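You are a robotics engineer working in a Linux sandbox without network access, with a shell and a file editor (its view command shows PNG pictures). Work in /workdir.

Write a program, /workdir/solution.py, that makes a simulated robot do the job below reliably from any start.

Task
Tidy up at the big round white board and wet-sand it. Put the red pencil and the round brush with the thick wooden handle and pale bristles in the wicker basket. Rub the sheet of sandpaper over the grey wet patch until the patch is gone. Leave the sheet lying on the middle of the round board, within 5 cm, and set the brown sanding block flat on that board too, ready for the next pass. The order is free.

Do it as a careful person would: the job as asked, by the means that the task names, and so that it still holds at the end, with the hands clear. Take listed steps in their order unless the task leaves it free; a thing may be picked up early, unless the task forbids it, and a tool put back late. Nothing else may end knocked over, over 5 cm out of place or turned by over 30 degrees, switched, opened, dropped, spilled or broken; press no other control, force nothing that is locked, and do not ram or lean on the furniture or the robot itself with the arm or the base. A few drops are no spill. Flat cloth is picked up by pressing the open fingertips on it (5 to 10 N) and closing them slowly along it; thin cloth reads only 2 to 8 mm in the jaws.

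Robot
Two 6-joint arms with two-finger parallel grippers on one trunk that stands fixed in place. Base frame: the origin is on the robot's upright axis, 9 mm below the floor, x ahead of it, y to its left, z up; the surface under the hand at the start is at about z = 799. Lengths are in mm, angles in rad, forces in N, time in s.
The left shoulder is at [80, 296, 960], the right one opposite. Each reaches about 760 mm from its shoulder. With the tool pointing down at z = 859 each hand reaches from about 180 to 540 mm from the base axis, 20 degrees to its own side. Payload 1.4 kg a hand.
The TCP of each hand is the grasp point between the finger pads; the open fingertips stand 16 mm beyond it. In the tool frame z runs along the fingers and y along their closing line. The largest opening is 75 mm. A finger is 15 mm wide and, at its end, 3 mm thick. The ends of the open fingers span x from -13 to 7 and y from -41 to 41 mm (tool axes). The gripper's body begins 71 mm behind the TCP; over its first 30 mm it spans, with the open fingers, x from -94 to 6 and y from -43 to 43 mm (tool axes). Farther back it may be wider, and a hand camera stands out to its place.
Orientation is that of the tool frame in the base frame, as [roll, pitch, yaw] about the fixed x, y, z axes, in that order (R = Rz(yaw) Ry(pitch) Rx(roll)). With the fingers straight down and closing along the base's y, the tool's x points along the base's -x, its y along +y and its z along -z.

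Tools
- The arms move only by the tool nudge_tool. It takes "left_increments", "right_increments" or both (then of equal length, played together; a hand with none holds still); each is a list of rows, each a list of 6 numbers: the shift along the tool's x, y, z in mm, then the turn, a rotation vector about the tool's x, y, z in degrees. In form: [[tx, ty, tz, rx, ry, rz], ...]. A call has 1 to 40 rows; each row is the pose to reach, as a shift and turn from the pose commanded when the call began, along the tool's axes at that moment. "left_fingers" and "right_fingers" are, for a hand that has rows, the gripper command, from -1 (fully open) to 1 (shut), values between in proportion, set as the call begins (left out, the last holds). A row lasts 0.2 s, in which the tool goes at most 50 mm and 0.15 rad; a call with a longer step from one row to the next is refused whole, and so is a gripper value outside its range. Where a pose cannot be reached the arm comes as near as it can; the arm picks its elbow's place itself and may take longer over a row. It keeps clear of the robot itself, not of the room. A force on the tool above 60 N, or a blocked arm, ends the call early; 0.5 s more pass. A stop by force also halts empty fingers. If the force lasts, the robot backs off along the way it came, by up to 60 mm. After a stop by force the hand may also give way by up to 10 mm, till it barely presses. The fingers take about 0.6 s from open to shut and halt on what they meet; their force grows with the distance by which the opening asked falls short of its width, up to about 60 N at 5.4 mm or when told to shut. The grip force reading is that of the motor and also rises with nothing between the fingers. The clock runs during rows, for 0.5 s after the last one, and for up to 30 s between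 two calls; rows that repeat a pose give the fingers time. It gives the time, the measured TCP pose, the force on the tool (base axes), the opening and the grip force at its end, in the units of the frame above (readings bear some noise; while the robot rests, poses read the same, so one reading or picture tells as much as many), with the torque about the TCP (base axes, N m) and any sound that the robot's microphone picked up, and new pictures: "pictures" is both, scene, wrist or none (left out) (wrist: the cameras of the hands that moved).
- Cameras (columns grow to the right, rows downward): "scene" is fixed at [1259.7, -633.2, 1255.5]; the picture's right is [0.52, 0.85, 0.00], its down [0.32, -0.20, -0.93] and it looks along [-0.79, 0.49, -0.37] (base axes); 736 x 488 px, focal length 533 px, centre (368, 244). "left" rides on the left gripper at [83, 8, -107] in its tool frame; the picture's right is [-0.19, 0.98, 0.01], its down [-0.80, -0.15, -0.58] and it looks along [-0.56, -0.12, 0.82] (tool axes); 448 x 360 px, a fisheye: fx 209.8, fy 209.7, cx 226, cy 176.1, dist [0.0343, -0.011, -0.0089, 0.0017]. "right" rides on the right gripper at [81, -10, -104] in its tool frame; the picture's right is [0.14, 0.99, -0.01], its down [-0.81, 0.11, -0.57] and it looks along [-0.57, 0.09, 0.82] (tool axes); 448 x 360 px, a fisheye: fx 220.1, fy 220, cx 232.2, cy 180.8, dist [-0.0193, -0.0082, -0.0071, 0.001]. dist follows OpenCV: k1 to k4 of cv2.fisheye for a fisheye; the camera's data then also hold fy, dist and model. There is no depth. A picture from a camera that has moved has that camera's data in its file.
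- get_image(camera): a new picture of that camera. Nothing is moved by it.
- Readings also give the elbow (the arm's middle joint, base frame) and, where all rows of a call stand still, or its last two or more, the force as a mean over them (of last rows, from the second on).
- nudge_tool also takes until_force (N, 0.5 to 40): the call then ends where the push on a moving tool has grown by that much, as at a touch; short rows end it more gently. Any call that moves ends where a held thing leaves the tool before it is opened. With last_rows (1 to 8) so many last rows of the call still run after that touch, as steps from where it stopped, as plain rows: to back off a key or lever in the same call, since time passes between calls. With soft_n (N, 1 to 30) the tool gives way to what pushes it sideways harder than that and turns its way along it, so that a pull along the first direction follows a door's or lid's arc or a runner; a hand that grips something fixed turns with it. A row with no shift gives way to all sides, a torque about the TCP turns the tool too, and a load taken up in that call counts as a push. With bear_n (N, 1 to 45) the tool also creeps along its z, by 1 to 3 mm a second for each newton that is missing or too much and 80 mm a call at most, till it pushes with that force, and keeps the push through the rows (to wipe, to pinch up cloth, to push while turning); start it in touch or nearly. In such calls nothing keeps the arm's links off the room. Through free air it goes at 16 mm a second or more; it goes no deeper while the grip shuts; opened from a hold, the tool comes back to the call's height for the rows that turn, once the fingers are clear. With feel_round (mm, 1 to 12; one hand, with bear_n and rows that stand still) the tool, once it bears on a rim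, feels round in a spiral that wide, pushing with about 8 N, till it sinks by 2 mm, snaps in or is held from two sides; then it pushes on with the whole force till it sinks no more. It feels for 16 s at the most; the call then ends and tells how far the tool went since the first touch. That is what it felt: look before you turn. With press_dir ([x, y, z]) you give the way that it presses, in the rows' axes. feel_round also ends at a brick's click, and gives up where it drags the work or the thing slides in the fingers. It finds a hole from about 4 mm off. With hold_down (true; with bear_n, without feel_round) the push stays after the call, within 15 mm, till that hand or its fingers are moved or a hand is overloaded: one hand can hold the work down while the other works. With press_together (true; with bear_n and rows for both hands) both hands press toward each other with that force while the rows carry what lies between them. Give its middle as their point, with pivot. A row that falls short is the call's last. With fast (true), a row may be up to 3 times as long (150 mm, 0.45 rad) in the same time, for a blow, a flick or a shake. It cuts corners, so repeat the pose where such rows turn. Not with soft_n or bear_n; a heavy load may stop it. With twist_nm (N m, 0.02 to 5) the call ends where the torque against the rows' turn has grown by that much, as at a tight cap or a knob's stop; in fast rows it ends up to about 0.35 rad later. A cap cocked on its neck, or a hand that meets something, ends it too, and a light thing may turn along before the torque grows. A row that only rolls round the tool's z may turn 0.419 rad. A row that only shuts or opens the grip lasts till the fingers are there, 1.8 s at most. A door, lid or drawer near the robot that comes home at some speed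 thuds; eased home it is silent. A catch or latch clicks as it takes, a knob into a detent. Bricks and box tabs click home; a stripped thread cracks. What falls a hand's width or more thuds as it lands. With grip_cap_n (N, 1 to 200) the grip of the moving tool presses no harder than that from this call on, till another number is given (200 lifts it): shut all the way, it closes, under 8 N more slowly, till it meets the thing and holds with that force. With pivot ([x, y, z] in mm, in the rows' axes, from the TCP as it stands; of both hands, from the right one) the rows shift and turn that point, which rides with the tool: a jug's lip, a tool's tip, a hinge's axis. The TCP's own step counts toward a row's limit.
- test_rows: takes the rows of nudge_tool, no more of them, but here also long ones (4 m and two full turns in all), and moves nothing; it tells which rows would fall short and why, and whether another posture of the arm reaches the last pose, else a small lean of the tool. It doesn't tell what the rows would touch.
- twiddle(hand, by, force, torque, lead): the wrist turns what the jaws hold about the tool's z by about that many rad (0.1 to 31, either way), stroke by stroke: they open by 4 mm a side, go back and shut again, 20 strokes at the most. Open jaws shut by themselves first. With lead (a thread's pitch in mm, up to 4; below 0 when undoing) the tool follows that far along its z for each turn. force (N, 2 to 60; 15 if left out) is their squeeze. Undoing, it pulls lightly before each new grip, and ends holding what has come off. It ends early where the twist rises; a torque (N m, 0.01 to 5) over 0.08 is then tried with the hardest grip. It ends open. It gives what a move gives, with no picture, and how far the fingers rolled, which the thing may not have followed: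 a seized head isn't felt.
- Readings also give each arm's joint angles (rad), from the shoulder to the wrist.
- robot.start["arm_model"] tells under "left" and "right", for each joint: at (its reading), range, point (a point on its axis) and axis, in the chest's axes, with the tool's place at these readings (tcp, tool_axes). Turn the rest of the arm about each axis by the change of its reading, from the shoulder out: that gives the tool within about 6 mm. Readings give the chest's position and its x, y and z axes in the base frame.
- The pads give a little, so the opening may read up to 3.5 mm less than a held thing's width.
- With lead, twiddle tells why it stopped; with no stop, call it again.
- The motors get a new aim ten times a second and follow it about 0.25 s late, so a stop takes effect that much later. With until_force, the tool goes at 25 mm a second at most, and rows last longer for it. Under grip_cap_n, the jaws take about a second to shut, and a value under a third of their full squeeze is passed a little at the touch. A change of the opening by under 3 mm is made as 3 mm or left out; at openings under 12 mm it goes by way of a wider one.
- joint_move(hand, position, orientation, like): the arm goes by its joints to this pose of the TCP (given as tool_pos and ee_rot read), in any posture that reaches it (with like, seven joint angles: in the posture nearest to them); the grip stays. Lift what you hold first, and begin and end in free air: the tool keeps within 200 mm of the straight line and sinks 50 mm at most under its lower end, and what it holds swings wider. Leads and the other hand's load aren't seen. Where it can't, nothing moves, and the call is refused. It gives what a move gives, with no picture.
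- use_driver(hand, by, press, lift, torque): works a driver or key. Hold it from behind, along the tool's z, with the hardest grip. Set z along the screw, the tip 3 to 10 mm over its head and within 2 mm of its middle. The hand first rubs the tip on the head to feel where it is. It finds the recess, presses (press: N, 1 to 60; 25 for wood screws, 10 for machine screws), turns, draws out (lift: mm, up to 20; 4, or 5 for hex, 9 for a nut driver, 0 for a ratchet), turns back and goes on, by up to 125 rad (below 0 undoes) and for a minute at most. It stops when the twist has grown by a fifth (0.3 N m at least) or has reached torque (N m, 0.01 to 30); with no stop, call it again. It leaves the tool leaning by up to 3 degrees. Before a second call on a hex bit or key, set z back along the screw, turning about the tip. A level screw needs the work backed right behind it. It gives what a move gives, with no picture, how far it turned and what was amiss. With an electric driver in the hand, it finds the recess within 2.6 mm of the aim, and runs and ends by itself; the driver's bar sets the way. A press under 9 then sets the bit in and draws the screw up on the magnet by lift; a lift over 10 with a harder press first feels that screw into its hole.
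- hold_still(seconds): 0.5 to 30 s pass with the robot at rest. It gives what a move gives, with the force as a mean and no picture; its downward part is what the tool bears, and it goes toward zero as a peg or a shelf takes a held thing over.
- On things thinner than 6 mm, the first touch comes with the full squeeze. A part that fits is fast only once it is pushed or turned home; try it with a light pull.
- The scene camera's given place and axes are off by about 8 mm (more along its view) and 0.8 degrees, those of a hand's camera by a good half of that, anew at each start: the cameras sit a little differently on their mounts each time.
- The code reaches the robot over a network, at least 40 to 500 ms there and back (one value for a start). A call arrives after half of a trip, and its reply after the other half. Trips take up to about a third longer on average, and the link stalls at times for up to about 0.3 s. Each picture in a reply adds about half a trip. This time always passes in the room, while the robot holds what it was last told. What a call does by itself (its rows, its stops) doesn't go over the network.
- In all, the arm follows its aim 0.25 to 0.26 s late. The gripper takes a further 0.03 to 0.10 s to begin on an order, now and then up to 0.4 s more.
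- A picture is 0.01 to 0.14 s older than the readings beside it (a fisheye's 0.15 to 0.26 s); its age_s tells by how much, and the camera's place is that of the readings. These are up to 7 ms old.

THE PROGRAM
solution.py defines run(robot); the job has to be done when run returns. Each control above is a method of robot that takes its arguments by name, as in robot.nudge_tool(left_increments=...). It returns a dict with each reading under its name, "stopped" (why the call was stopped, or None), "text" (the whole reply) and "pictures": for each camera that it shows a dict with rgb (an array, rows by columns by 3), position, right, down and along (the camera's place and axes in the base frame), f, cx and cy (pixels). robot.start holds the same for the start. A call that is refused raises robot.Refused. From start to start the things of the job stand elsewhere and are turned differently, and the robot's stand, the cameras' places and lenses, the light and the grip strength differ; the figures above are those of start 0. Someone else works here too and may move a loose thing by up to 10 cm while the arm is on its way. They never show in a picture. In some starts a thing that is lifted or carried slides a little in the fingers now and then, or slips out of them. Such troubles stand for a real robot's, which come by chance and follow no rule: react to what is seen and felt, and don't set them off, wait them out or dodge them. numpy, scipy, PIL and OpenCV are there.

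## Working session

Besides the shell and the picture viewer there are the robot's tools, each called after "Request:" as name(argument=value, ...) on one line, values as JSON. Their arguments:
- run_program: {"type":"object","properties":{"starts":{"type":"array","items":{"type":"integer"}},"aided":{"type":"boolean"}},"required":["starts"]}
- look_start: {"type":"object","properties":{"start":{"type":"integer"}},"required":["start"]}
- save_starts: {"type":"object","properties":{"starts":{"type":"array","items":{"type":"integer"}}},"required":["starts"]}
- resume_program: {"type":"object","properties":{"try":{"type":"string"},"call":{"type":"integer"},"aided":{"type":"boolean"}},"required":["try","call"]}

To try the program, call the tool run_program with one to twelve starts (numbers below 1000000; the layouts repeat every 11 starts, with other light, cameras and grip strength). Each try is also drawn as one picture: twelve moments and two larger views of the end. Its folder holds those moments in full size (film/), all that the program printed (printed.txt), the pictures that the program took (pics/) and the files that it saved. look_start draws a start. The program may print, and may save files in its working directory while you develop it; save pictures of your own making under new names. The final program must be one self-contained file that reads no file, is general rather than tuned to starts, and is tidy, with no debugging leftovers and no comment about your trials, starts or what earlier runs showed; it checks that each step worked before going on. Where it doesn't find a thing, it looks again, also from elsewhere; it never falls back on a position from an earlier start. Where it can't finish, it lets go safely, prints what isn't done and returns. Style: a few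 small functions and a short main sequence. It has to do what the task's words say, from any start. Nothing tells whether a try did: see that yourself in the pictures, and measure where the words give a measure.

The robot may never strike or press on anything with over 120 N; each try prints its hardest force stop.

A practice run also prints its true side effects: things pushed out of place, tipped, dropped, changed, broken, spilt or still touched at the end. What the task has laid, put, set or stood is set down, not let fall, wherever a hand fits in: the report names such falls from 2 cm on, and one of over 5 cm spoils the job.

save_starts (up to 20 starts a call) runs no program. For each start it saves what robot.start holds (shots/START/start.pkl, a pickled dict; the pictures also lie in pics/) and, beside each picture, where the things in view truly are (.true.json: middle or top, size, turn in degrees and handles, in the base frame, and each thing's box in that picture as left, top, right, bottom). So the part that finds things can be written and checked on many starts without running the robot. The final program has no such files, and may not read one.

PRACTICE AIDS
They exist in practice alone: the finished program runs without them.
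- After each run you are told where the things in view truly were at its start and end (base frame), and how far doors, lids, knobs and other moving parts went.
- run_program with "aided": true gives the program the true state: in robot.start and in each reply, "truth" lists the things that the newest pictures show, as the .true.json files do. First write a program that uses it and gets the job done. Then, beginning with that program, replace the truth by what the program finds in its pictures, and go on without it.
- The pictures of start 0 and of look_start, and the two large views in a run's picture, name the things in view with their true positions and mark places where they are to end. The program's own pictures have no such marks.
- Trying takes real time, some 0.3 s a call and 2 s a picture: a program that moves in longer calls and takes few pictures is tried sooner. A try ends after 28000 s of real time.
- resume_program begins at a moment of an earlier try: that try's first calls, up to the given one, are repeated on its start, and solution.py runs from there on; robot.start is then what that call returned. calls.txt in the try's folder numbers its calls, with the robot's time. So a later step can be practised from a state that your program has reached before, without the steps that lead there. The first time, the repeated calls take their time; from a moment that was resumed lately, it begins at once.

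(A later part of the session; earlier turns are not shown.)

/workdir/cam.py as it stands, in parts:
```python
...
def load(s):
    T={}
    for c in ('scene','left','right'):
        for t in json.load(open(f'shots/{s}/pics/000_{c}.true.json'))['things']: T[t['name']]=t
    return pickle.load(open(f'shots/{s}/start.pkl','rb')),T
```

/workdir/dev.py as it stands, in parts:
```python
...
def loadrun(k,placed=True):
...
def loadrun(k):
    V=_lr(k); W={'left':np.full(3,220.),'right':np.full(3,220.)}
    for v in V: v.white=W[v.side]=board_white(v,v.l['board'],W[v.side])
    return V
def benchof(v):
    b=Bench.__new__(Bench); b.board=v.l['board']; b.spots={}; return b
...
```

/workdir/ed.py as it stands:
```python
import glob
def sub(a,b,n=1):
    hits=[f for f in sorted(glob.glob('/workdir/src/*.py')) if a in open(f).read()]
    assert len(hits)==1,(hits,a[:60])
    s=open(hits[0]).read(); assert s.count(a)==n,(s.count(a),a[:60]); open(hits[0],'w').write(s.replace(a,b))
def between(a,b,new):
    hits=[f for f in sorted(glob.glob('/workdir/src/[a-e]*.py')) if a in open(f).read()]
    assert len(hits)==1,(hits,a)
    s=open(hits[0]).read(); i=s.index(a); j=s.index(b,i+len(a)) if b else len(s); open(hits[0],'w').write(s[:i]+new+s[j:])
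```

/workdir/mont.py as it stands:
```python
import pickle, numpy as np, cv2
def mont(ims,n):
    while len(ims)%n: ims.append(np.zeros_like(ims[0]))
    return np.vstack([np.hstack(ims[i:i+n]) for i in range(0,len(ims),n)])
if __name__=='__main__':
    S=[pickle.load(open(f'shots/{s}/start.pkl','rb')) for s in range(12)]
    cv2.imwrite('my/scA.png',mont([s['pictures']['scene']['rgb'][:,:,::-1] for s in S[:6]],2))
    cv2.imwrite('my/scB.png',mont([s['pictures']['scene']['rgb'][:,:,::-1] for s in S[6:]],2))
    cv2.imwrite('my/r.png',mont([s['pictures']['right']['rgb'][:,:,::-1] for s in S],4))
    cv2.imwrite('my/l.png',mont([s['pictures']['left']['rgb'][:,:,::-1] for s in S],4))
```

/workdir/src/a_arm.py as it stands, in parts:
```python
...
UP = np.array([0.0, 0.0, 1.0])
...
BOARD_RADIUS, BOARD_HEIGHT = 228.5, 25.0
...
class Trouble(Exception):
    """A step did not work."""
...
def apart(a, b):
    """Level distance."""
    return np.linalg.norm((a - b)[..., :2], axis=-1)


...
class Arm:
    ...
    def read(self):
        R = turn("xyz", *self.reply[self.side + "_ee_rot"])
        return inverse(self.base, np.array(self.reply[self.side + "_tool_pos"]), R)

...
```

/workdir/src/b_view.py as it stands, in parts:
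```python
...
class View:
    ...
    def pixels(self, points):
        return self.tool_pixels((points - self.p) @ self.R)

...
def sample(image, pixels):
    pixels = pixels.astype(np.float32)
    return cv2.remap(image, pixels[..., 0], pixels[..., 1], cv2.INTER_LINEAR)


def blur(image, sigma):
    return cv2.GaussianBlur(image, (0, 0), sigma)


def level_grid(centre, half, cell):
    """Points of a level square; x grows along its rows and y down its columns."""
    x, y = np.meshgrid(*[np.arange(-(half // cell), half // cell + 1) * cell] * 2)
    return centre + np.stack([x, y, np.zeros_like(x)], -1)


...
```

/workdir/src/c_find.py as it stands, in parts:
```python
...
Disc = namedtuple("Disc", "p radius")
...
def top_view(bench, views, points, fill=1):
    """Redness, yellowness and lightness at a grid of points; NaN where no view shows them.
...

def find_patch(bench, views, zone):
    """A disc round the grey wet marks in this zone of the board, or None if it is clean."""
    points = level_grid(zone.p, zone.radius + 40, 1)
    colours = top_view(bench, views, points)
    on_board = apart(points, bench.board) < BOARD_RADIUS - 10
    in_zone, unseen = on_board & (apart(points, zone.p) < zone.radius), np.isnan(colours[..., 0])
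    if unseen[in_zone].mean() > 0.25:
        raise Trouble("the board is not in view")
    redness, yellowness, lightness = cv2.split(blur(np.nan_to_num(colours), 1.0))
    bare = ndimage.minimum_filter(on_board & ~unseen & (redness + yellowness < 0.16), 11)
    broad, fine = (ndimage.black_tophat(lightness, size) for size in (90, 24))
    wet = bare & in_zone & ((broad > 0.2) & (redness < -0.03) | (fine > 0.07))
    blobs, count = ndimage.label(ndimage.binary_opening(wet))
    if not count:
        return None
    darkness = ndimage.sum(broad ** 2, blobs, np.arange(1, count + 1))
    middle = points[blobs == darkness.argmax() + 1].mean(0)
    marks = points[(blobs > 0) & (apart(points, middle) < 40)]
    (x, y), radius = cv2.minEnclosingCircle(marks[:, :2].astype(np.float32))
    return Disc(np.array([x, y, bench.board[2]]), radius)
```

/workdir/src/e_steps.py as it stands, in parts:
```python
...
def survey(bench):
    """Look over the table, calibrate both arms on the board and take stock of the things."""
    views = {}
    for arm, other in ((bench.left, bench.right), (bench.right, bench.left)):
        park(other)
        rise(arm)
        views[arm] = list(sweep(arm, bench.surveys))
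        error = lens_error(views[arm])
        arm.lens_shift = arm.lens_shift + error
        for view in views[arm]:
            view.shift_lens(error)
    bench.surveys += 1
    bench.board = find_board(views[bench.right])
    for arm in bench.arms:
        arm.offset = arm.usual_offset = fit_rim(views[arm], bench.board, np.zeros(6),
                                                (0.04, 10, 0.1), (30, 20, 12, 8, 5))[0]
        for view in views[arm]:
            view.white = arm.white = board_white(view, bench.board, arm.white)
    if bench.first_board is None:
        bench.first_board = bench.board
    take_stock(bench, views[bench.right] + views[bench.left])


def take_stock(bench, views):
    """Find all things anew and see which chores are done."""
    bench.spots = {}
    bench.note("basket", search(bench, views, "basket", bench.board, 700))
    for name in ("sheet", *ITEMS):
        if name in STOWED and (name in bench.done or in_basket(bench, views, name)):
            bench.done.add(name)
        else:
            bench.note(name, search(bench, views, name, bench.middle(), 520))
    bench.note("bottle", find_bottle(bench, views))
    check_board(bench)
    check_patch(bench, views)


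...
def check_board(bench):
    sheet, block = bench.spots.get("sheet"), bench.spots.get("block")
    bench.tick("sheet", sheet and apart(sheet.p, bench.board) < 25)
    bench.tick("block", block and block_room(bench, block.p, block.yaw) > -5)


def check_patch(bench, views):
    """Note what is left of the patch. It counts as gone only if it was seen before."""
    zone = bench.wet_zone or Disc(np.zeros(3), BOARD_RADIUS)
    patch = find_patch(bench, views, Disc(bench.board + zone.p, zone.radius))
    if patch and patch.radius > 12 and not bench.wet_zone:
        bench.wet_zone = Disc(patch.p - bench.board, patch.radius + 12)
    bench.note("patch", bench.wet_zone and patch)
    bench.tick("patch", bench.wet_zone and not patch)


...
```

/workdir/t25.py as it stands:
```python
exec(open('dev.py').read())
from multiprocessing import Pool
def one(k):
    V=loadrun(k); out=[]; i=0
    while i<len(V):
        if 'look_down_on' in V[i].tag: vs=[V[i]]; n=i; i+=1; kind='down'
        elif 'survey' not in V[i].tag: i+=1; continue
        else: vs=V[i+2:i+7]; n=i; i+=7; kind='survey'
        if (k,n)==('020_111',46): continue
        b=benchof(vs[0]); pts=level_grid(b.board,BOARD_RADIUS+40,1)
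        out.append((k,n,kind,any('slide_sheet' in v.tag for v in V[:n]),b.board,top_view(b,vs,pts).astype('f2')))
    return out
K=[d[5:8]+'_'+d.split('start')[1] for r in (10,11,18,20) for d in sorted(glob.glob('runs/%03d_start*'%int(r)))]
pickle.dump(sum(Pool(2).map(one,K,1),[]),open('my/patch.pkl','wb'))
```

View /workdir/my/a.png

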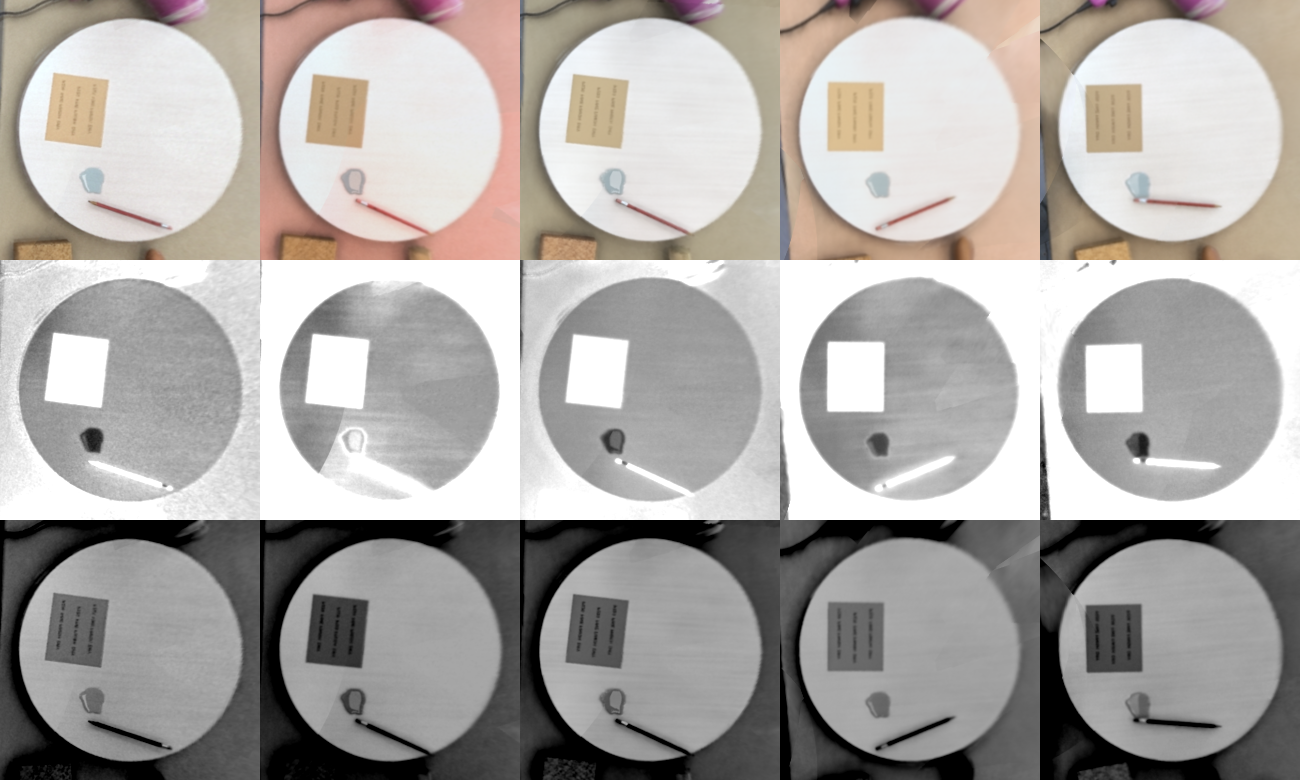

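```bash
cd /workdir; sed -i 's/vs=V\[i+2:i+7\]+V\[i:i+2\]; n=i/vs=V[i+2:i+7]; n=i/' t25.py; python3 t25.py; cat > t26.py <<'EOF'
exec(open('dev.py').read())
D=pickle.load(open('my/patch.pkl','rb'))
for kr in (0,2,3,4):
  for op in (9,15):
    P=[];F=[]
    for k,n,kind,rubbed,board,colours in D:
        colours=colours.astype('f4'); points=level_grid(0*UP,BOARD_RADIUS+40,1)
        on_board = apart(points, 0) < BOARD_RADIUS - 10; unseen=np.isnan(colours[..., 0])
        redness, yellowness, lightness = cv2.split(blur(np.nan_to_num(colours), 1.0))
        bare = ndimage.minimum_filter(on_board & ~unseen & (redness + yellowness < 0.16), 11)
        w = ndimage.grey_opening(ndimage.black_tophat(lightness+kr*np.minimum(redness,0.01), 90)*bare,op)
        near=apart(points,np.array([-70,108,0]))<50
        if not rubbed or k=='020_111': P.append((w[near].max(),k,n)); w=w*~near
        F.append((w.max(),k,n,kind[0],points.reshape(-1,3)[w.argmax()][:2]))
    print(kr,op,'patch',['%.2f %s:%d'%p for p in sorted(P)[:3]],'\n    other',['%.2f %s:%d%s %s'%p for p in sorted(F,key=lambda f:-f[0])[:4]])
EOF
python3 t26.py
```

```text
0 9 patch ['0.18 011_24:0', '0.22 020_107:0', '0.23 020_109:0'] 
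    other ['0.36 011_31:13s [-47.  46.]', '0.23 010_7:100s [-169.  -26.]', '0.20 020_110:33s [ -57. -154.]', '0.20 018_22:33s [ -65. -147.]']
0 15 patch ['0.18 011_24:0', '0.18 011_29:0', '0.21 020_109:0'] 
    other ['0.29 011_31:13s [-37.  70.]', '0.13 010_7:100s [-169.  -22.]', '0.12 018_22:33s [ -71. -153.]', '0.12 018_104:71s [ -67. -160.]']
2 9 patch ['0.31 011_29:0', '0.37 020_107:0', '0.40 011_24:0'] 
    other ['0.51 011_31:13s [-62.  45.]', '0.21 010_7:100s [-169.  -26.]', '0.20 020_110:33s [ -57. -154.]', '0.19 018_22:33s [ -65. -147.]']
2 15 patch ['0.18 011_29:0', '0.32 018_106:0', '0.36 020_107:0'] 
    other ['0.41 011_31:13s [-37.  70.]', '0.12 018_22:33s [ -71. -153.]', '0.11 010_7:100s [-169.  -22.]', '0.11 011_28:24s [ -75. -158.]']
3 9 patch ['0.31 011_29:0', '0.45 020_107:0', '0.50 020_111:53'] 
    other ['0.59 011_31:13s [-87.  52.]', '0.20 010_7:100s [-169.  -26.]', '0.19 020_110:33s [ -57. -154.]', '0.19 018_22:33s [ -65. -147.]']
3 15 patch ['0.18 011_29:0', '0.38 018_106:0', '0.44 020_107:0'] 
    other ['0.47 011_31:13s [-37.  70.]', '0.11 018_22:33s [ -71. -153.]', '0.11 011_28:24s [ -75. -158.]', '0.11 020_110:33s [ -63. -157.]']
4 9 patch ['0.31 011_29:0', '0.53 020_107:0', '0.57 020_111:53'] 
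    other ['0.68 011_31:13s [-88.  55.]', '0.19 020_110:33s [ -57. -154.]', '0.19 010_7:100s [-169.  -26.]', '0.19 018_22:33s [ -65. -147.]']
4 15 patch ['0.18 011_29:0', '0.44 018_106:0', '0.52 020_111:53'] 
    other ['0.53 011_31:13s [-37.  70.]', '0.14 011_24:29d [-125.   -1.]', '0.13 018_103:32s [-163.   51.]', '0.12 011_29:29s [-96. -25.]']
```

```bash
cd /workdir; cat > t27.py <<'EOF'
exec(open('dev.py').read())
ims=[]
for k,n,kind,rubbed,board,c in pickle.load(open('my/patch.pkl','rb')):
    if (k,n) in (('011_29',0),('011_31',13)):
        c=np.nan_to_num(c.astype('f4'))
        g=c[...,2]; r=c[...,0]+g; bl=(r+g)/2-c[...,1]; f=lambda im: cv2.resize(im,(220,220))
        ims.append(f(np.clip(np.exp(np.dstack([bl,g,r]))*230,0,255).astype('uint8')))
        for j,(ch,kk) in enumerate(((0,1200),(2,300))): ims.append(f(np.dstack([np.clip(160+c[...,ch]*kk,0,255).astype('uint8')]*3)))
cv2.imwrite('my/a.png',mont(ims,6))
V=loadrun('11_29')
for v in V[2:7]:
    at=v.pixels(v.l['board']+np.array([[[-75,105,0],[-50,105,0],[-30,60,0]]])); print(v.white,sample(v.rgb,at)[0].tolist().__repr__()[:0],sample(v.rgb,at)[0].round().tolist())
EOF
python3 t27.py
```

```text
[254.9 238.7 206. ]  [[0.0, 1.0, 0.0], [1.0, 0.0, 0.0], [255.0, 236.0, 202.0]]
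[244.2 220.9 191.9]  [[157.0, 150.0, 133.0], [217.0, 190.0, 163.0], [241.0, 217.0, 185.0]]
[249.7 227.2 197.2]  [[163.0, 154.0, 138.0], [231.0, 202.0, 172.0], [251.0, 225.0, 193.0]]
[254.9 254.5 224.9]  [[251.0, 224.0, 190.0], [233.0, 209.0, 179.0], [254.0, 247.0, 214.0]]
[254.9 253.5 219.6]  [[177.0, 171.0, 152.0], [226.0, 202.0, 175.0], [255.0, 252.0, 217.0]]
```

View /workdir/my/a.png

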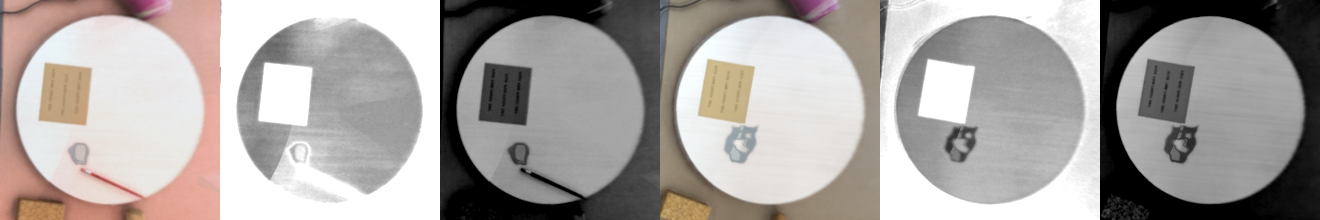

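```bash
cd /workdir; cat > t28.py <<'EOF'
exec(open('dev.py').read())
ims=[]
for k,n in (('11_29',0),('11_31',0),('11_31',13),('20_109',0)):
    V=loadrun(k)
    for v in V[n+2:n+7]:
        at=v.pixels(level_grid(v.l['board']+[-70,80,0],90,1)); im=(sample(v.rgb,at)*(0.5+0.5*sample(v.clear,at))[...,None]).astype('uint8')[:,:,::-1].copy()
        cv2.putText(im,'%s:%d'%(k,v.n),(3,14),0,.5,(0,140,0),1); ims.append(im)
cv2.imwrite('my/a.png',mont(ims,5))
EOF
python3 t28.py
```

```text
(no output)
```

View /workdir/my/a.png

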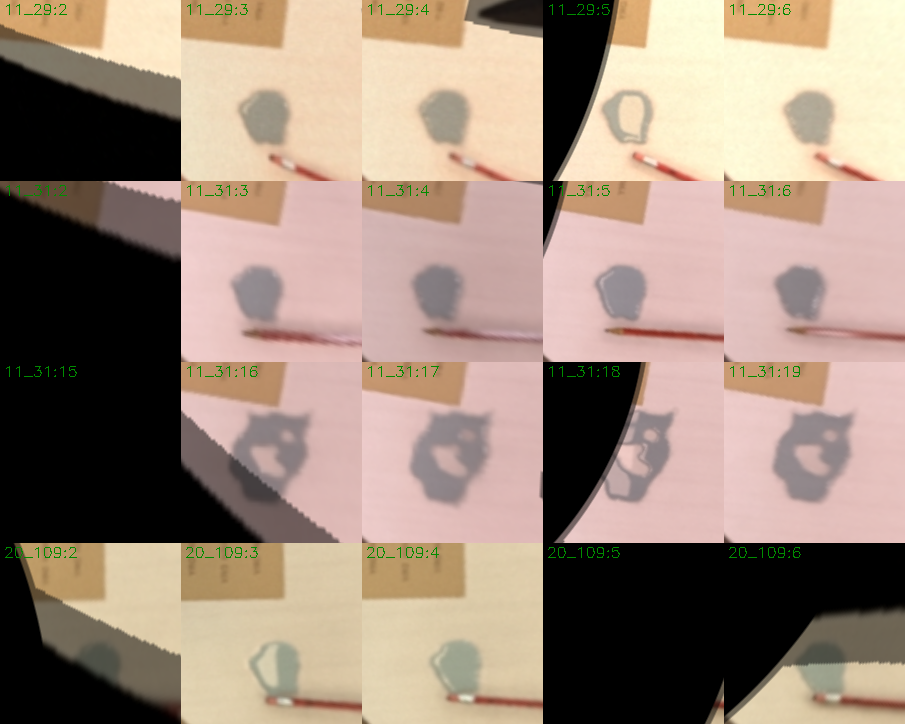

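```bash
cd /workdir; cat > t29.py <<'EOF'
exec(open('dev.py').read())
from multiprocessing import Pool
OPS=(3,5,9)
def one(k):
    V=loadrun(k); out=[]; i=0
    while i<len(V):
        if 'look_down_on' in V[i].tag: vs=[V[i]]; n=i; i+=1
        elif 'survey' not in V[i].tag: i+=1; continue
        else: vs=V[i+2:i+7]; n=i; i+=7
        if (k,n) in(('020_111',46),('011_31',13)): continue
        b=benchof(vs[0]); points=level_grid(b.board,BOARD_RADIUS+40,1); rubbed=any('slide_sheet' in v.tag for v in V[:n]) and k!='020_111'
        near=apart(points,b.board+[-70,108,0])<55; on_board=apart(points,b.board)<BOARD_RADIUS-10
        for v in vs:
            colours=top_view(b,[v],points); unseen=np.isnan(colours[...,0])
            redness, yellowness, lightness = cv2.split(blur(np.nan_to_num(colours), 1.0))
            bare = ndimage.minimum_filter(on_board & ~unseen & (redness + yellowness < 0.16)&(lightness>-0.9), 11)
            dark=ndimage.black_tophat(lightness,90); blue=ndimage.black_tophat(np.minimum(redness,0.02),90)
            r=[]
            for w in (dark+4*blue,np.minimum(dark,4*blue)):
                for op in OPS:
                    o=ndimage.grey_opening(w*bare,op); f=o if rubbed else o*~near
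                    r.append((o[near].max(),f.max(),(points.reshape(-1,3)[f.argmax()]-b.board)[:2]))
            out.append((k,n,v.n,rubbed,r))
    return out
K=[d[5:8]+'_'+d.split('start')[1] for r in (10,11,18,20) for d in sorted(glob.glob('runs/%03d_start*'%int(r)))]
A=sum(Pool(2).map(one,K,1),[])
for j in range(6):
    P={}
    for k,n,vn,rub,r in A:
        if not rub: P[k,n]=max(P.get((k,n),0),r[j][0])
    print(['sum','min'][j//3],OPS[j%3],'patch',['%.2f %s:%d'%(v,*k) for k,v in sorted(P.items(),key=lambda x:x[1])[:3]])
    print('    other',['%.2f %s:%d %s'%(a[4][j][1],a[0],a[2],a[4][j][2]) for a in sorted(A,key=lambda a:-a[4][j][1])[:6]])
EOF
time python3 t29.py
```

```text
sum 3 patch ['0.64 020_107:0', '0.66 020_111:41', '0.67 020_111:53']
    other ['0.60 010_1:4 [ 82. 140.]', '0.48 018_104:73 [ -53. -146.]', '0.46 018_100:4 [ 89. 140.]', '0.44 020_112:6 [ 32. 188.]', '0.44 010_7:47 [-172. -123.]', '0.44 011_27:26 [-128. -138.]']
sum 5 patch ['0.64 020_107:0', '0.64 020_111:53', '0.65 020_111:41']
    other ['0.53 010_1:4 [ 62. 140.]', '0.42 010_7:47 [-171. -124.]', '0.42 018_104:73 [ -55. -146.]', '0.41 018_100:4 [ 78. 139.]', '0.41 010_7:70 [-168. -124.]', '0.38 011_28:4 [-188.  -75.]']
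sum 9 patch ['0.62 020_111:53', '0.62 020_107:0', '0.63 020_111:41']
    other ['0.40 010_1:4 [ 62. 138.]', '0.39 010_7:47 [-155. -143.]', '0.39 010_7:70 [-167. -129.]', '0.37 011_28:4 [-200.  -65.]', '0.35 010_7:103 [-104.   13.]', '0.34 010_7:2 [-157. -141.]']
min 3 patch ['0.24 020_107:0', '0.27 011_24:0', '0.30 020_109:0']
    other ['0.19 011_26:27 [-151. -122.]', '0.18 011_28:26 [  19. -190.]', '0.16 020_108:37 [-135. -139.]', '0.16 020_112:36 [-113. -160.]', '0.15 011_27:26 [-131. -138.]', '0.15 020_109:38 [-151. -125.]']
min 5 patch ['0.23 020_107:0', '0.26 011_24:0', '0.27 020_109:0']
    other ['0.17 011_26:27 [-162. -115.]', '0.15 011_28:26 [  18. -192.]', '0.14 011_27:26 [-131. -139.]', '0.14 020_109:38 [-143. -136.]', '0.13 011_25:27 [-126. -158.]', '0.13 020_108:37 [ -73. -177.]']
min 9 patch ['0.22 020_107:0', '0.24 011_24:0', '0.24 020_109:0']
    other ['0.12 011_26:27 [-166. -119.]', '0.12 020_108:37 [ -91. -172.]', '0.11 018_103:101 [-148. -145.]', '0.11 020_109:38 [-149. -138.]', '0.11 011_25:27 [-121. -166.]', '0.10 011_27:26 [-118. -164.]']
real	0m22.622s
user	0m41.635s
sys	0m2.753s
```

```bash
cd /workdir; cat > /tmp/e.py <<'EOF'
import sys; sys.path.insert(0,'/workdir')
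from ed import *
between('def find_patch',None,'''def wet_marks(bench, view, points, closely):
    """At which points the view shows the board, and at which it shows it wet: darker and bluer
    than round about or, where it looks closely, with any grey speck."""
    colours = top_view(bench, [view], points)
    shown = ~np.isnan(colours[..., 0])
    redness, yellowness, lightness = cv2.split(blur(np.nan_to_num(colours), 1.0))
    bare = shown & (redness + yellowness < 0.16) & (lightness > -0.9)
    bare = ndimage.minimum_filter(bare & (apart(points, bench.board) < BOARD_RADIUS - 10), 11)
    darker, bluer = (ndimage.black_tophat(shade, 90) for shade in (lightness, redness.clip(max=0.02)))
    pools = ndimage.binary_opening(bare & (darker > DK) & (bluer > BL), np.ones((7, 7)))
    specks = ndimage.binary_opening(bare & closely & (ndimage.black_tophat(lightness, 24) > FI))
    return shown, pools | specks


def find_patch(bench, views):
    """A disc round the largest wet mark on the board and those near it, or None if it is clean."""
    points, zone = level_grid(bench.board, BOARD_RADIUS + 40, 1), bench.wet_zone
    closely = apart(points, bench.board + zone.p) < zone.radius if zone else False
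    shown, wet = np.any([wet_marks(bench, view, points, closely) for view in views], 0)
    if zone and shown[closely].mean() < 0.75:
        raise Trouble("the place of the patch is not in view")
    blobs, count = ndimage.label(wet)
    if not count:
        return None
    middle = points[blobs == np.bincount(blobs[wet]).argmax()].mean(0)
    marks = points[wet][apart(points[wet], middle) < 40 + apart(points[wet], middle).min()]
    (x, y), radius = cv2.minEnclosingCircle(marks[:, :2].astype(np.float32))
    return Disc(np.array([x, y, bench.board[2]]), radius)


''')
between('def check_patch','    if patch and patch.radius > 12','''def check_patch(bench, views):
    """Note what is left of the patch. It counts as gone only if it was seen before."""
    patch = find_patch(bench, views)
''')
sub('''    take_stock(bench, views[bench.right] + views[bench.left])
''','''    take_stock(bench, views[bench.right] + views[bench.left])
    check_patch(bench, views[bench.right])
''')
sub('''    check_board(bench)
    check_patch(bench, views)
''','''    check_board(bench)
''')
EOF
python3 /tmp/e.py; cat > t30.py <<'EOF'
exec(open('dev.py').read())
from multiprocessing import Pool
def one(k):
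    global DK,BL,FI
    V=loadrun(k); out=[]
    for f in (0.75,1,1.3):
        DK,BL,FI=0.14*f,0.045*f,0.07*f; i=0; zone=None; s=''
        while i<len(V):
            if 'look_down_on' in V[i].tag: vs=[V[i]]; n=i; i+=1
            elif 'survey' not in V[i].tag: i+=1; continue
            else: vs=V[i+2:i+7]; n=i; i+=7
            if (k,n)==('020_111',46): continue
            b=benchof(vs[0]); b.wet_zone=zone; rubbed=any('slide_sheet' in v.tag for v in V[:n])
            if n and not rubbed and k!='011_31': continue
            p=find_patch(b,vs)
            if p and not zone: zone=Disc(p.p-b.board,p.radius+12)
            s+=' '+'sd'[len(vs)==1]+('(%d,%d r%d)'%(*(p.p-b.board)[:2],p.radius) if p else '-')
        out.append('%-34s'%s)
    return k+' |'.join(out)
K=[d[5:8]+'_'+d.split('start')[1] for r in (10,11,18,20) for d in sorted(glob.glob('runs/%03d_start*'%int(r)))]
print('\n'.join(Pool(2).map(one,K,1)))
EOF
time python3 t30.py
```

```text
010_1 s(-60,115 r29) d- d- s-           | s(-60,116 r28) d- d- s-           | s(-60,116 r27) d- d- s-          
010_10 s(-63,114 r28) d- s-              | s(-61,113 r26) d- s-              | s(-62,114 r25) d- s-             
010_7 s(-74,107 r30) d- s- d- s-        | s(-75,107 r28) d- s- d- s-        | s(-74,107 r28) d- s- d- s-       
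011_22 s(-81,102 r31) s- d- s-           | s(-81,102 r29) s- d- s-           | s(-80,101 r28) s- d- s-          
011_24 s(-77,105 r29) s- d- s-           | s(-77,105 r28) s- d- s-           | s(-77,106 r27) s- d- s-          
011_25 s(-71,110 r30) d- s-              | s(-70,110 r29) d- s-              | s(-70,110 r28) d- s-             
011_26 s(-67,111 r29) d- s(-136,-139 r31) | s(-67,111 r28) d- s-              | s(-67,111 r27) d- s-             
011_27 s(-64,114 r29) d- s-              | s(-64,114 r28) d- s-              | s(-63,113 r26) d- s-             
011_28 s(-73,106 r29) d- s-              | s(-72,106 r27) d- s-              | s(-72,106 r25) d- s-             
011_29 s(-74,107 r25) d(-74,125 r9) d- s- | s(-74,106 r23) d(-74,125 r8) d- s- | s(-74,105 r21) d(-75,124 r6) d- s-
011_30 s(-64,114 r28) d- s-              | s(-64,114 r27) d- s-              | s(-63,113 r25) d- s-             
011_31 s(-82,101 r29) s(-71,82 r45) s- d- s- | s(-82,101 r28) s(-71,83 r45) s- d- s- | s(-81,101 r27) s(-70,85 r46) s- d- s-
018_100 s(-59,115 r28) d- d- d- s-        | s(-59,114 r27) d- d- d- s-        | s(-59,114 r25) d- d- d- s-       
018_101 s(-79,105 r30) s- s- s- s- s- s-  | s(-78,104 r28) s- s- s- s- s- s-  | s(-77,104 r27) s- s- s- s- s- s- 
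018_102 s(-70,110 r29) d- s-              | s(-70,109 r28) d- s-              | s(-70,109 r27) d- s-             
018_103 s(-66,111 r29) s- s- s- s- s- s-  | s(-66,111 r28) s- s- s- s- s- s-  | s(-66,111 r26) s- s- s- s- s- s- 
018_104 s(-64,113 r29) d- s-              | s(-63,113 r28) d- s-              | s(-63,113 r27) d- s-             
018_105 s(-74,106 r27) s- s- s- s- s- s-  | s(-74,106 r26) s- s- s- s- s- s-  | s(-73,106 r25) s- s- s- s- s- s- 
018_106 s(-76,108 r29) d- s- s- s- s-     | s(-76,108 r28) d- s- s- s- s-     | s(-74,108 r27) d- s- s- s- s-    
018_22 s(-81,102 r30) d- s-              | s(-81,101 r29) d- s-              | s(-80,101 r28) d- s-             
020_101 s(-78,104 r29) d- s-              | s(-78,104 r28) d- s-              | s(-77,104 r27) d- s-             
020_103 s(-67,111 r29) d- s-              | s(-67,111 r27) d- s-              | s(-67,111 r26) d- s-             
020_104 s(-64,113 r29) d- s-              | s(-64,113 r28) d- s-              | s(-64,113 r27) d- s-             
020_105 s(-73,107 r27) d- s-              | s(-73,106 r26) d- s-              | s(-73,107 r25) d- s-             
020_107 s(-63,113 r27) d- s-              | s(-62,113 r26) d- s-              | s(-63,113 r24) d- s-             
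020_108 s(-82,102 r30) d- s-              | s(-81,102 r29) d- s-              | s(-81,102 r28) d- s-             
020_109 s(-63,115 r29) d- s-              | s(-59,113 r27) d- s-              | s(-59,114 r26) d- s-             
020_110 s(-81,103 r30) d- s-              | s(-81,103 r29) d- s-              | s(-80,103 r28) d- s-             
020_111 s(-59,115 r28) s(-61,115 r30) d(-62,117 r30) s(-53,120 r26) | s(-59,114 r27) s(-61,115 r29) d(-62,117 r29) s(-56,122 r25) | s(-59,115 r26) s(-62,114 r27) d(-62,115 r28) s(-57,123 r24)
020_112 s(-78,105 r30) d- s-              | s(-78,105 r29) d- s-              | s(-77,104 r28) d- s-             
real	0m55.429s
user	1m43.313s
sys	0m6.333s
```

```bash
cd /workdir && ls && cat build.sh && cat src/a_arm.py src/b_view.py
```

```text
__pycache__
build.sh
cam.py
dev.py
dump.py
ed.py
exp_drag.py
fin.py
kin.py
lib0.py
lib1.py
mont.py
my
ov.py
pics
reg.py
runs
shots
show.py
sol_v11.py
sol_v18.py
sol_v20.py
solution.py
src
src_v18b
start0
t1.py
t10.py
t11.py
t12.py
t13.py
t14.py
t15.py
t16.py
t17.py
t18.py
t19.py
t2.py
t20.py
t21.py
t22.py
t23.py
t24.py
t25.py
t26.py
t27.py
t28.py
t29.py
t3.py
t30.py
t4.py
t5.py
t6.py
t7.py
t8.py
t9.py
y_aided_old.py
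#!/bin/bash
# build.sh [dev|aided|final]
cd /workdir; cat src/[a-e]_*.py > solution.py
[ "$1" = aided ] && cat src/y_aided.py >> solution.py
[ "$1" != final ] && cat src/z_dev.py >> solution.py
python3 -m py_compile solution.py; wc -l solution.py
"""Tidy up at the round board and wet-sand it.

The hand cameras do all the finding; the fingertips and the board's rim calibrate them.
Lengths are in mm, angles in rad and forces in N. A pose is a position and a rotation matrix.
"""
from collections import namedtuple
from contextlib import suppress

import cv2
import numpy as np
from scipy import ndimage
from scipy.optimize import least_squares
from scipy.spatial.transform import Rotation

UP = np.array([0.0, 0.0, 1.0])
TABLE_GUESS = 799.0
BOARD_RADIUS, BOARD_HEIGHT = 228.5, 25.0
BASKET_WALL = np.array([[78.0, 5.0], [135.0, 82.0]])  # radius and height of its foot and rim
BASKET_RADIUS, BASKET_FLOOR = 143.0, 14.0
STOWED = ("pencil", "brush")  # what goes in the basket

# The things to carry. holds: where they may be gripped, from the middle along the length; tips:
# height of the fingertips over the support; gap: opening before the grip; jaws: openings that
# mean "held"; roll: largest lean of the hand about the length, in degrees.
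Item = namedtuple("Item", "length width height holds tips gap jaws roll")
ITEMS = {
    "pencil": Item(172, 8, 8, holds=(-20, 0, 20), tips=0, gap=36, jaws=(3, 12), roll=0),
    "brush": Item(178, 38, 38, holds=(-45, -14, 24), tips=0, gap=64, jaws=(17, 45), roll=40),
    "block": Item(110, 62, 30, holds=(-20, 0, 20), tips=6, gap=75, jaws=(52, 69), roll=10),
}


class Trouble(Exception):
    """A step did not work."""


# ---------------------------------------------------------------- arms

UPPER_ARM, FOREARM, FOREARM_KINK, WRIST = 264.0, 252.3, 0.2401, 73.9
WRIST_TO_TCP = np.array([44.0, 0.0, 166.4])
JOINT_LOW = np.array([-2.5, -1.5, 0.52, -1.52, -1.5, -2.04])
JOINT_HIGH = np.array([2.5, 2.0, 3.0, 1.52, 1.5, 2.04])
STIFFNESS = np.array([80.0, 80.0, 80.0, 10.0, 10.0, 10.0]) * 1000  # N mm / rad
FINGERTIPS = np.array([[5.6, -39.0, 16.0], [5.6, 39.0, 16.0]])  # the corners that a camera sees


def turn(axes, *angles):
    angles = np.stack(np.broadcast_arrays(*angles), -1)
    matrices = Rotation.from_euler(axes, angles.reshape(-1, len(axes))).as_matrix()
    return matrices.reshape(angles.shape[:-1] + (3, 3))


def heading(yaw):
    return np.stack([np.cos(yaw), np.sin(yaw), np.zeros_like(yaw)], -1)


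def apart(a, b):
    """Level distance."""
    return np.linalg.norm((a - b)[..., :2], axis=-1)


def downward(yaw, pitch=0.0, roll=0.0):
    """Fingers down, closing across yaw, their tips pitched toward it, then rolled about it."""
    return turn("ZXY", yaw, roll, np.pi - pitch)


def forward(base, q):
    q = np.moveaxis(q, -1, 0)
    slopes = q[1], q[1] + q[2] - FOREARM_KINK, q[1] + q[2] + q[3]
    links = list(zip((UPPER_ARM, FOREARM, WRIST), slopes))
    out = 20 + sum(length * np.sin(slope) for length, slope in links)
    up = sum(length * np.cos(slope) for length, slope in links)
    R = turn("Z", q[0]) @ turn("YXZ", slopes[2], q[4], q[5])
    return base + heading(q[0]) * out[..., None] + UP * up[..., None] + R @ WRIST_TO_TCP, R


def inverse(base, p, R):
    x, y, z = np.moveaxis(p - R @ WRIST_TO_TCP - base, -1, 0)
    swing = np.arctan2(y, x)
    M = turn("Z", -swing) @ R
    slope = np.arctan2(M[..., 0, 2], M[..., 2, 2]) % (2 * np.pi)
    out, up = np.hypot(x, y) - 20 - WRIST * np.sin(slope), z - WRIST * np.cos(slope)
    cosine = (out ** 2 + up ** 2 - UPPER_ARM ** 2 - FOREARM ** 2) / (2 * UPPER_ARM * FOREARM)
    bend = np.arccos(np.clip(cosine, -1, 1))
    shoulder = np.arctan2(out, up) - np.arctan2(np.sin(bend), UPPER_ARM / FOREARM + np.cos(bend))
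    elbow = bend + FOREARM_KINK
    return np.stack([swing, shoulder, elbow, slope - shoulder - elbow,
                     -np.arcsin(M[..., 1, 2]), np.arctan2(M[..., 1, 0], M[..., 1, 1])], -1)


def leeway(q):
    return np.minimum(q - JOINT_LOW, JOINT_HIGH - q).min(-1)


class Arm:
    """One arm. Its true joint angles are taken to be the read ones plus self.offset."""

    def __init__(self, robot, side):
        self.robot, self.side, self.reply = robot, side, robot.start
        x, y, _ = robot.start["arm_model"][side]["point"][0]
        self.base = np.array([x, y, 0.0]) + robot.start["chest position"]
        self.command = self.read()
        self.offset = self.usual_offset = np.zeros(6)
        self.lens_shift = np.zeros(3)
        self.white = np.full(3, 220.0)
        self.load = None

    def read(self):
        R = turn("xyz", *self.reply[self.side + "_ee_rot"])
        return inverse(self.base, np.array(self.reply[self.side + "_tool_pos"]), R)

    def pose(self):
        return forward(self.base, self.read() + self.offset)

    def opening(self):
        return self.reply[self.side + "_width"]

    def bearing(self, p):
        return np.arctan2(p[1] - self.base[1], p[0] - self.base[0])

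    def exact(self, p, R):
        return inverse(self.base, p, R) - self.offset

    def joints(self, p, R, margin=0.0):
        """Angles for a pose; the fingers lean outward as far as is needed to reach it."""
        bearing = self.bearing(p)
        q = self.exact(p, turn("ZYZ", bearing, -np.arange(0, 1.2, 0.01), -bearing) @ R)
        within = leeway(q * [1, 1, 1, 1, 1, 0]) > margin
        if not within.any():
            raise Trouble("out of reach")
        return q[within.argmax()]

    def pushing(self, q, force):
        """The command with which the soft joints, standing at q, exert this force."""
        levers = (forward(self.base, q + 1e-4 * np.eye(6))[0] - forward(self.base, q)[0]) / 1e-4
        return q + levers @ force / STIFFNESS

    def follow(self, path, pace=35.0, gap=None, rest=0):
        """Pass through these joint angles at pace mm a row at the most, then rest some rows."""
        rows = [self.command]
        for q in np.clip(path, JOINT_LOW, JOINT_HIGH):
            p, R = forward(self.base, np.linspace(rows[-1], q, 9))
            shift = np.linalg.norm(np.diff(p, axis=0), axis=1).max()
            angle = Rotation.from_matrix(R[1:] @ R[:-1].transpose(0, 2, 1)).magnitude().max()
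            count = int(8 * max(shift / pace, angle / 0.12)) + 1
            rows += list(np.linspace(rows[-1], q, count + 1)[1:])
        rows = rows[1:] + rows[-1:] * rest
        for first in range(0, len(rows), 40):
            self.send(np.array(rows[first:first + 40]), gap)

    def send(self, rows, gap=None, **order):
        (p0, R0), (p, R) = forward(self.base, self.command), forward(self.base, rows)
        steps = np.c_[(p - p0) @ R0, Rotation.from_matrix(R0.T @ R).as_rotvec(degrees=True)]
        order[self.side + "_increments"] = steps.tolist()
        if gap is not None:
            order[self.side + "_fingers"] = float(np.clip(1 - gap / 37.5, -1, 1))
        try:
            self.reply = self.robot.nudge_tool(**order)
        except self.robot.Refused as refusal:
            raise Trouble(f"a move was refused: {refusal}") from refusal
        self.command = rows[-1]
        if self.reply["stopped"] or "out of reach" in self.reply["text"]:
            self.command = self.read()
            raise Trouble(self.reply["stopped"] or "the arm fell short")

    def snap(self):
        self.send(self.command[None], pictures="wrist")
        return View(self, self.reply["pictures"][self.side])

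    def grip(self, gap):
        self.follow([self.command], gap=gap, rest=4)

    def sink(self, p, R, way=UP, give=5.0):
        """Go on down toward p in small steps, steering onto the line that leaves p this way, till
        the hand is there or trails its command by give mm more than in free air. Tells how far
        over p it is."""
        aim = forward(self.base, self.command + self.offset)[0]
        here, free_lag, stalls = self.pose()[0], 8.0, 0
        for _ in range(40):
            if not stalls:
                aim += np.clip(0.4 * (p + way * (here - p)[2] - here), -4, 4)
            aim -= 5 * (UP if stalls else way)
            self.follow([self.joints(aim, R)])
            before, here = here, self.pose()[0]
            if before[2] - here[2] > 3.5:
                free_lag = max(here[2] - aim[2], 8.0)
            stalls = stalls + 1 if here[2] - aim[2] > free_lag + 1 else 0
            if stalls > 1 and here[2] - aim[2] > free_lag + give or here[2] < p[2] + 2:
                break
        return here[2] - p[2]

    def settle(self, p, R, within=2.0):
        """Go to a pose nearby and steer out the level error that the joints' friction leaves."""
        aim = p.copy()
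        for _ in range(4):
            self.follow([self.joints(aim, R)], pace=15)
            if apart(p, self.pose()[0]) < within:
                break
            aim[:2] += np.clip(0.8 * (p - self.pose()[0])[:2], -8, 8)


# ---------------------------------------------------------------- hand cameras

class View:
    """A picture of a hand camera, with the means to go between its pixels and the room."""

    def __init__(self, arm, picture):
        self.base, self.q, self.opening = arm.base, arm.read(), arm.opening()
        self.rgb = picture["rgb"].astype(np.float32)
        self.focal = np.array([picture["f"], picture["fy"]])
        self.middle = np.array([picture["cx"], picture["cy"]])
        self.bulge = np.r_[picture["dist"][::-1], 1.0]
        p, R = forward(self.base, self.q)
        self.lens = (picture["position"] - p) @ R
        self.mount = R.T @ np.array([picture["right"], picture["down"], picture["along"]]).T
        self.shift_lens(arm.lens_shift)
        self.place(arm.offset)

    def shift_lens(self, shift):
        self.lens = self.lens + shift
        self.clear = self.unhidden()

    def place(self, offset):
        self.p, self.R = forward(self.base, self.q + offset)
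        self.eye = self.p + self.R @ self.lens

    def tool_pixels(self, points):
        ray = (points - self.lens) @ self.mount
        across = np.hypot(ray[..., 0], ray[..., 1]) + 1e-9
        angle = np.minimum(np.arctan2(across, ray[..., 2]), 1.4)
        scale = angle * np.polyval(self.bulge, angle ** 2) / across
        return ray[..., :2] * scale[..., None] * self.focal + self.middle

    def pixels(self, points):
        return self.tool_pixels((points - self.p) @ self.R)

    def unhidden(self):
        """1 where the picture shows the room, 0 on the hand and outside the lens's circle."""
        rows, columns = np.indices(self.rgb.shape[:2])
        rim = np.hypot(columns - self.middle[0], rows - self.middle[1])
        clear = (rim < 0.48 * self.rgb.shape[1]).astype(np.uint8)
        finger = np.array([[7, 0, 16], [7, 3, 16], [-13, 0, 16], [7, 0, -60], [7, 28, -50],
                           [7, 28, -62], [-92, 0, -55], [-92, 15, -55]]) + [0, self.opening / 2, 0]
        body = np.array([[x, y, z] for x in (-94, 6) for y in (-50, 0, 50) for z in (-58, -150)])
        for part in (finger, finger * [1, -1, 1], body):
            cv2.fillConvexPoly(clear, cv2.convexHull(self.tool_pixels(part).astype(np.int32)), 0)
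        return cv2.erode(clear, np.ones((7, 7), np.uint8), borderValue=0).astype(np.float32)


def sample(image, pixels):
    pixels = pixels.astype(np.float32)
    return cv2.remap(image, pixels[..., 0], pixels[..., 1], cv2.INTER_LINEAR)


def blur(image, sigma):
    return cv2.GaussianBlur(image, (0, 0), sigma)


def level_grid(centre, half, cell):
    """Points of a level square; x grows along its rows and y down its columns."""
    x, y = np.meshgrid(*[np.arange(-(half // cell), half // cell + 1) * cell] * 2)
    return centre + np.stack([x, y, np.zeros_like(x)], -1)


def lens_error(views):
    """How far the lens sits from its given place, by where the open fingertips show."""
    view, brightest = views[0], blur(np.max([v.rgb.max(2) for v in views], 0), 0.8)
    seen = []
    for tip in FINGERTIPS:
        points = level_grid(tip, 16, 0.5)
        shade = sample(brightest, view.tool_pixels(points))
        blobs, _ = ndimage.label(shade < np.percentile(shade, [1, 70]).mean())
        finger = points[blobs == blobs.flat[shade.argmin()]]
        seen.append(finger[np.argsort(-finger[:, 0])[:12]].mean(0))
    scale = apart(*FINGERTIPS) / apart(*seen)
    error = FINGERTIPS.mean(0) + scale * (view.lens - np.mean(seen, 0)) - view.lens
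    return error if np.linalg.norm(error) < 22 else np.zeros(3)


def paleness(view):
    return blur(np.log(view.rgb[..., 1] + view.rgb[..., 2] + 16), 0.8)


def board_white(view, board, otherwise):
    """The board's colour in this picture."""
    points = level_grid(board, BOARD_RADIUS, 10)
    at = view.pixels(points)
    shown = (sample(view.clear, at) > 0.9) & (apart(points, board) < BOARD_RADIUS - 15)
    return np.percentile(sample(view.rgb, at)[shown], 70, axis=0) if shown.sum() > 60 else otherwise


def board_guesses(views):
    """The middles of the discs that stand out palest from what is round them, best first."""
    points = level_grid(views[0].base * [1, 1, 0] + UP * (TABLE_GUESS + BOARD_HEIGHT), 1100, 8)
    radius = apart(level_grid(UP, 310, 8), UP) - BOARD_RADIUS
    pixels = [view.pixels(points) for view in views]
    weights = [sample(view.clear, at) for view, at in zip(views, pixels)]
    total = sum(w * sample(paleness(v), at) for v, at, w in zip(views, pixels, weights))
    seen, means, cover = (sum(weights) > 0.5).astype(np.float32), [], 1.0
    mosaic = np.exp(3 * total / np.maximum(sum(weights), 0.5)) * seen
    for band in (radius < -20, (radius > 20) & (radius < 80)):
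        kernel = band / band.sum()
        share = cv2.filter2D(seen, -1, kernel)
        means.append(cv2.filter2D(mosaic, -1, kernel) / np.maximum(share, 0.01))
        cover = np.minimum(cover, share)
    score = (means[0] - means[1]) * (cover > 0.5) * (apart(points, views[0].base) < 800)
    for _ in range(4):
        guess = points.reshape(-1, 3)[score.argmax()]
        score[apart(points, guess) < 60] = 0
        yield guess


def rim_marks(view, board, reach):
    """Points of the board's rim, their outward normals in the picture, and the pixels within
    reach along these at which the picture darkens most."""
    out = heading(np.linspace(0, 2 * np.pi, 120, endpoint=False))
    points = board + BOARD_RADIUS * out
    at = view.pixels(points)
    normal = (view.pixels(points + np.cross(UP, out)) - at) @ [[0, 1], [-1, 0]]
    normal /= np.linalg.norm(normal, axis=1, keepdims=True) + 1e-9
    line = at[:, None] + normal[:, None] * np.arange(-reach - 1, reach + 1.1, 0.25)[:, None]
    shade = sample(paleness(view), line)
    fall = (shade[:, :-8] - shade[:, 8:]) * sample(view.clear, line)[:, 4:-4]
    fall *= np.exp(2 * (shade[:, :-8] - shade.max(1, keepdims=True)))
    good = (fall.max(1) > 0.06) & (sample(view.clear, at[None])[0] > 0.9)
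    return points[good], normal[good], line[np.arange(len(line)), fall.argmax(1) + 4][good]


def fit_rim(views, board, offset, doubt, reaches):
    """The joint offsets and the board's middle with which the rim lands where the views show it.
    doubt: how far off each joint, the TCP and the board may be."""
    base, q = views[0].base, np.array([view.q for view in views])
    tcp = forward(base, q + offset)[0]

    def misfit(change):
        errors = []
        for view, (points, normal, edge) in zip(views, marks):
            view.place(offset + change[:6])
            error = ((view.pixels(points - found + board + change[6:]) - edge) * normal).sum(1)
            errors.append(0.7 * np.arctan(error * 4 / reach))
        drift = (forward(base, q + offset + change[:6])[0] - tcp).ravel()
        return np.concatenate([*errors, change[:6] / doubt[0], drift / doubt[1],
                               change[6:] / doubt[2]])

    change = np.zeros(9)
    for reach in reaches:
        found = board + change[6:]
        for view in views:
            view.place(offset + change[:6])
        marks = [rim_marks(view, found, reach) for view in views]
        change = least_squares(misfit, change, x_scale=[0.01] * 6 + [3] * 3, max_nfev=12).x
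    for view in views:
        view.place(offset + change[:6])
    return offset + change[:6], board + change[6:]


def find_board(views):
    """The middle of the board's top: the first guess that leads to a rim seen in the views."""
    for guess in board_guesses(views):
        board, hits = fit_rim(views, guess, np.zeros(6), (0.04, 10, 100), (30, 20, 12, 8, 5))[1], 0
        for view in views:
            points, _, edge = rim_marks(view, board, 8)
            hits += (apart(view.pixels(points), edge) < 1.2).sum()
        if hits > 110:
            return board
    raise Trouble("the board was not found")
```

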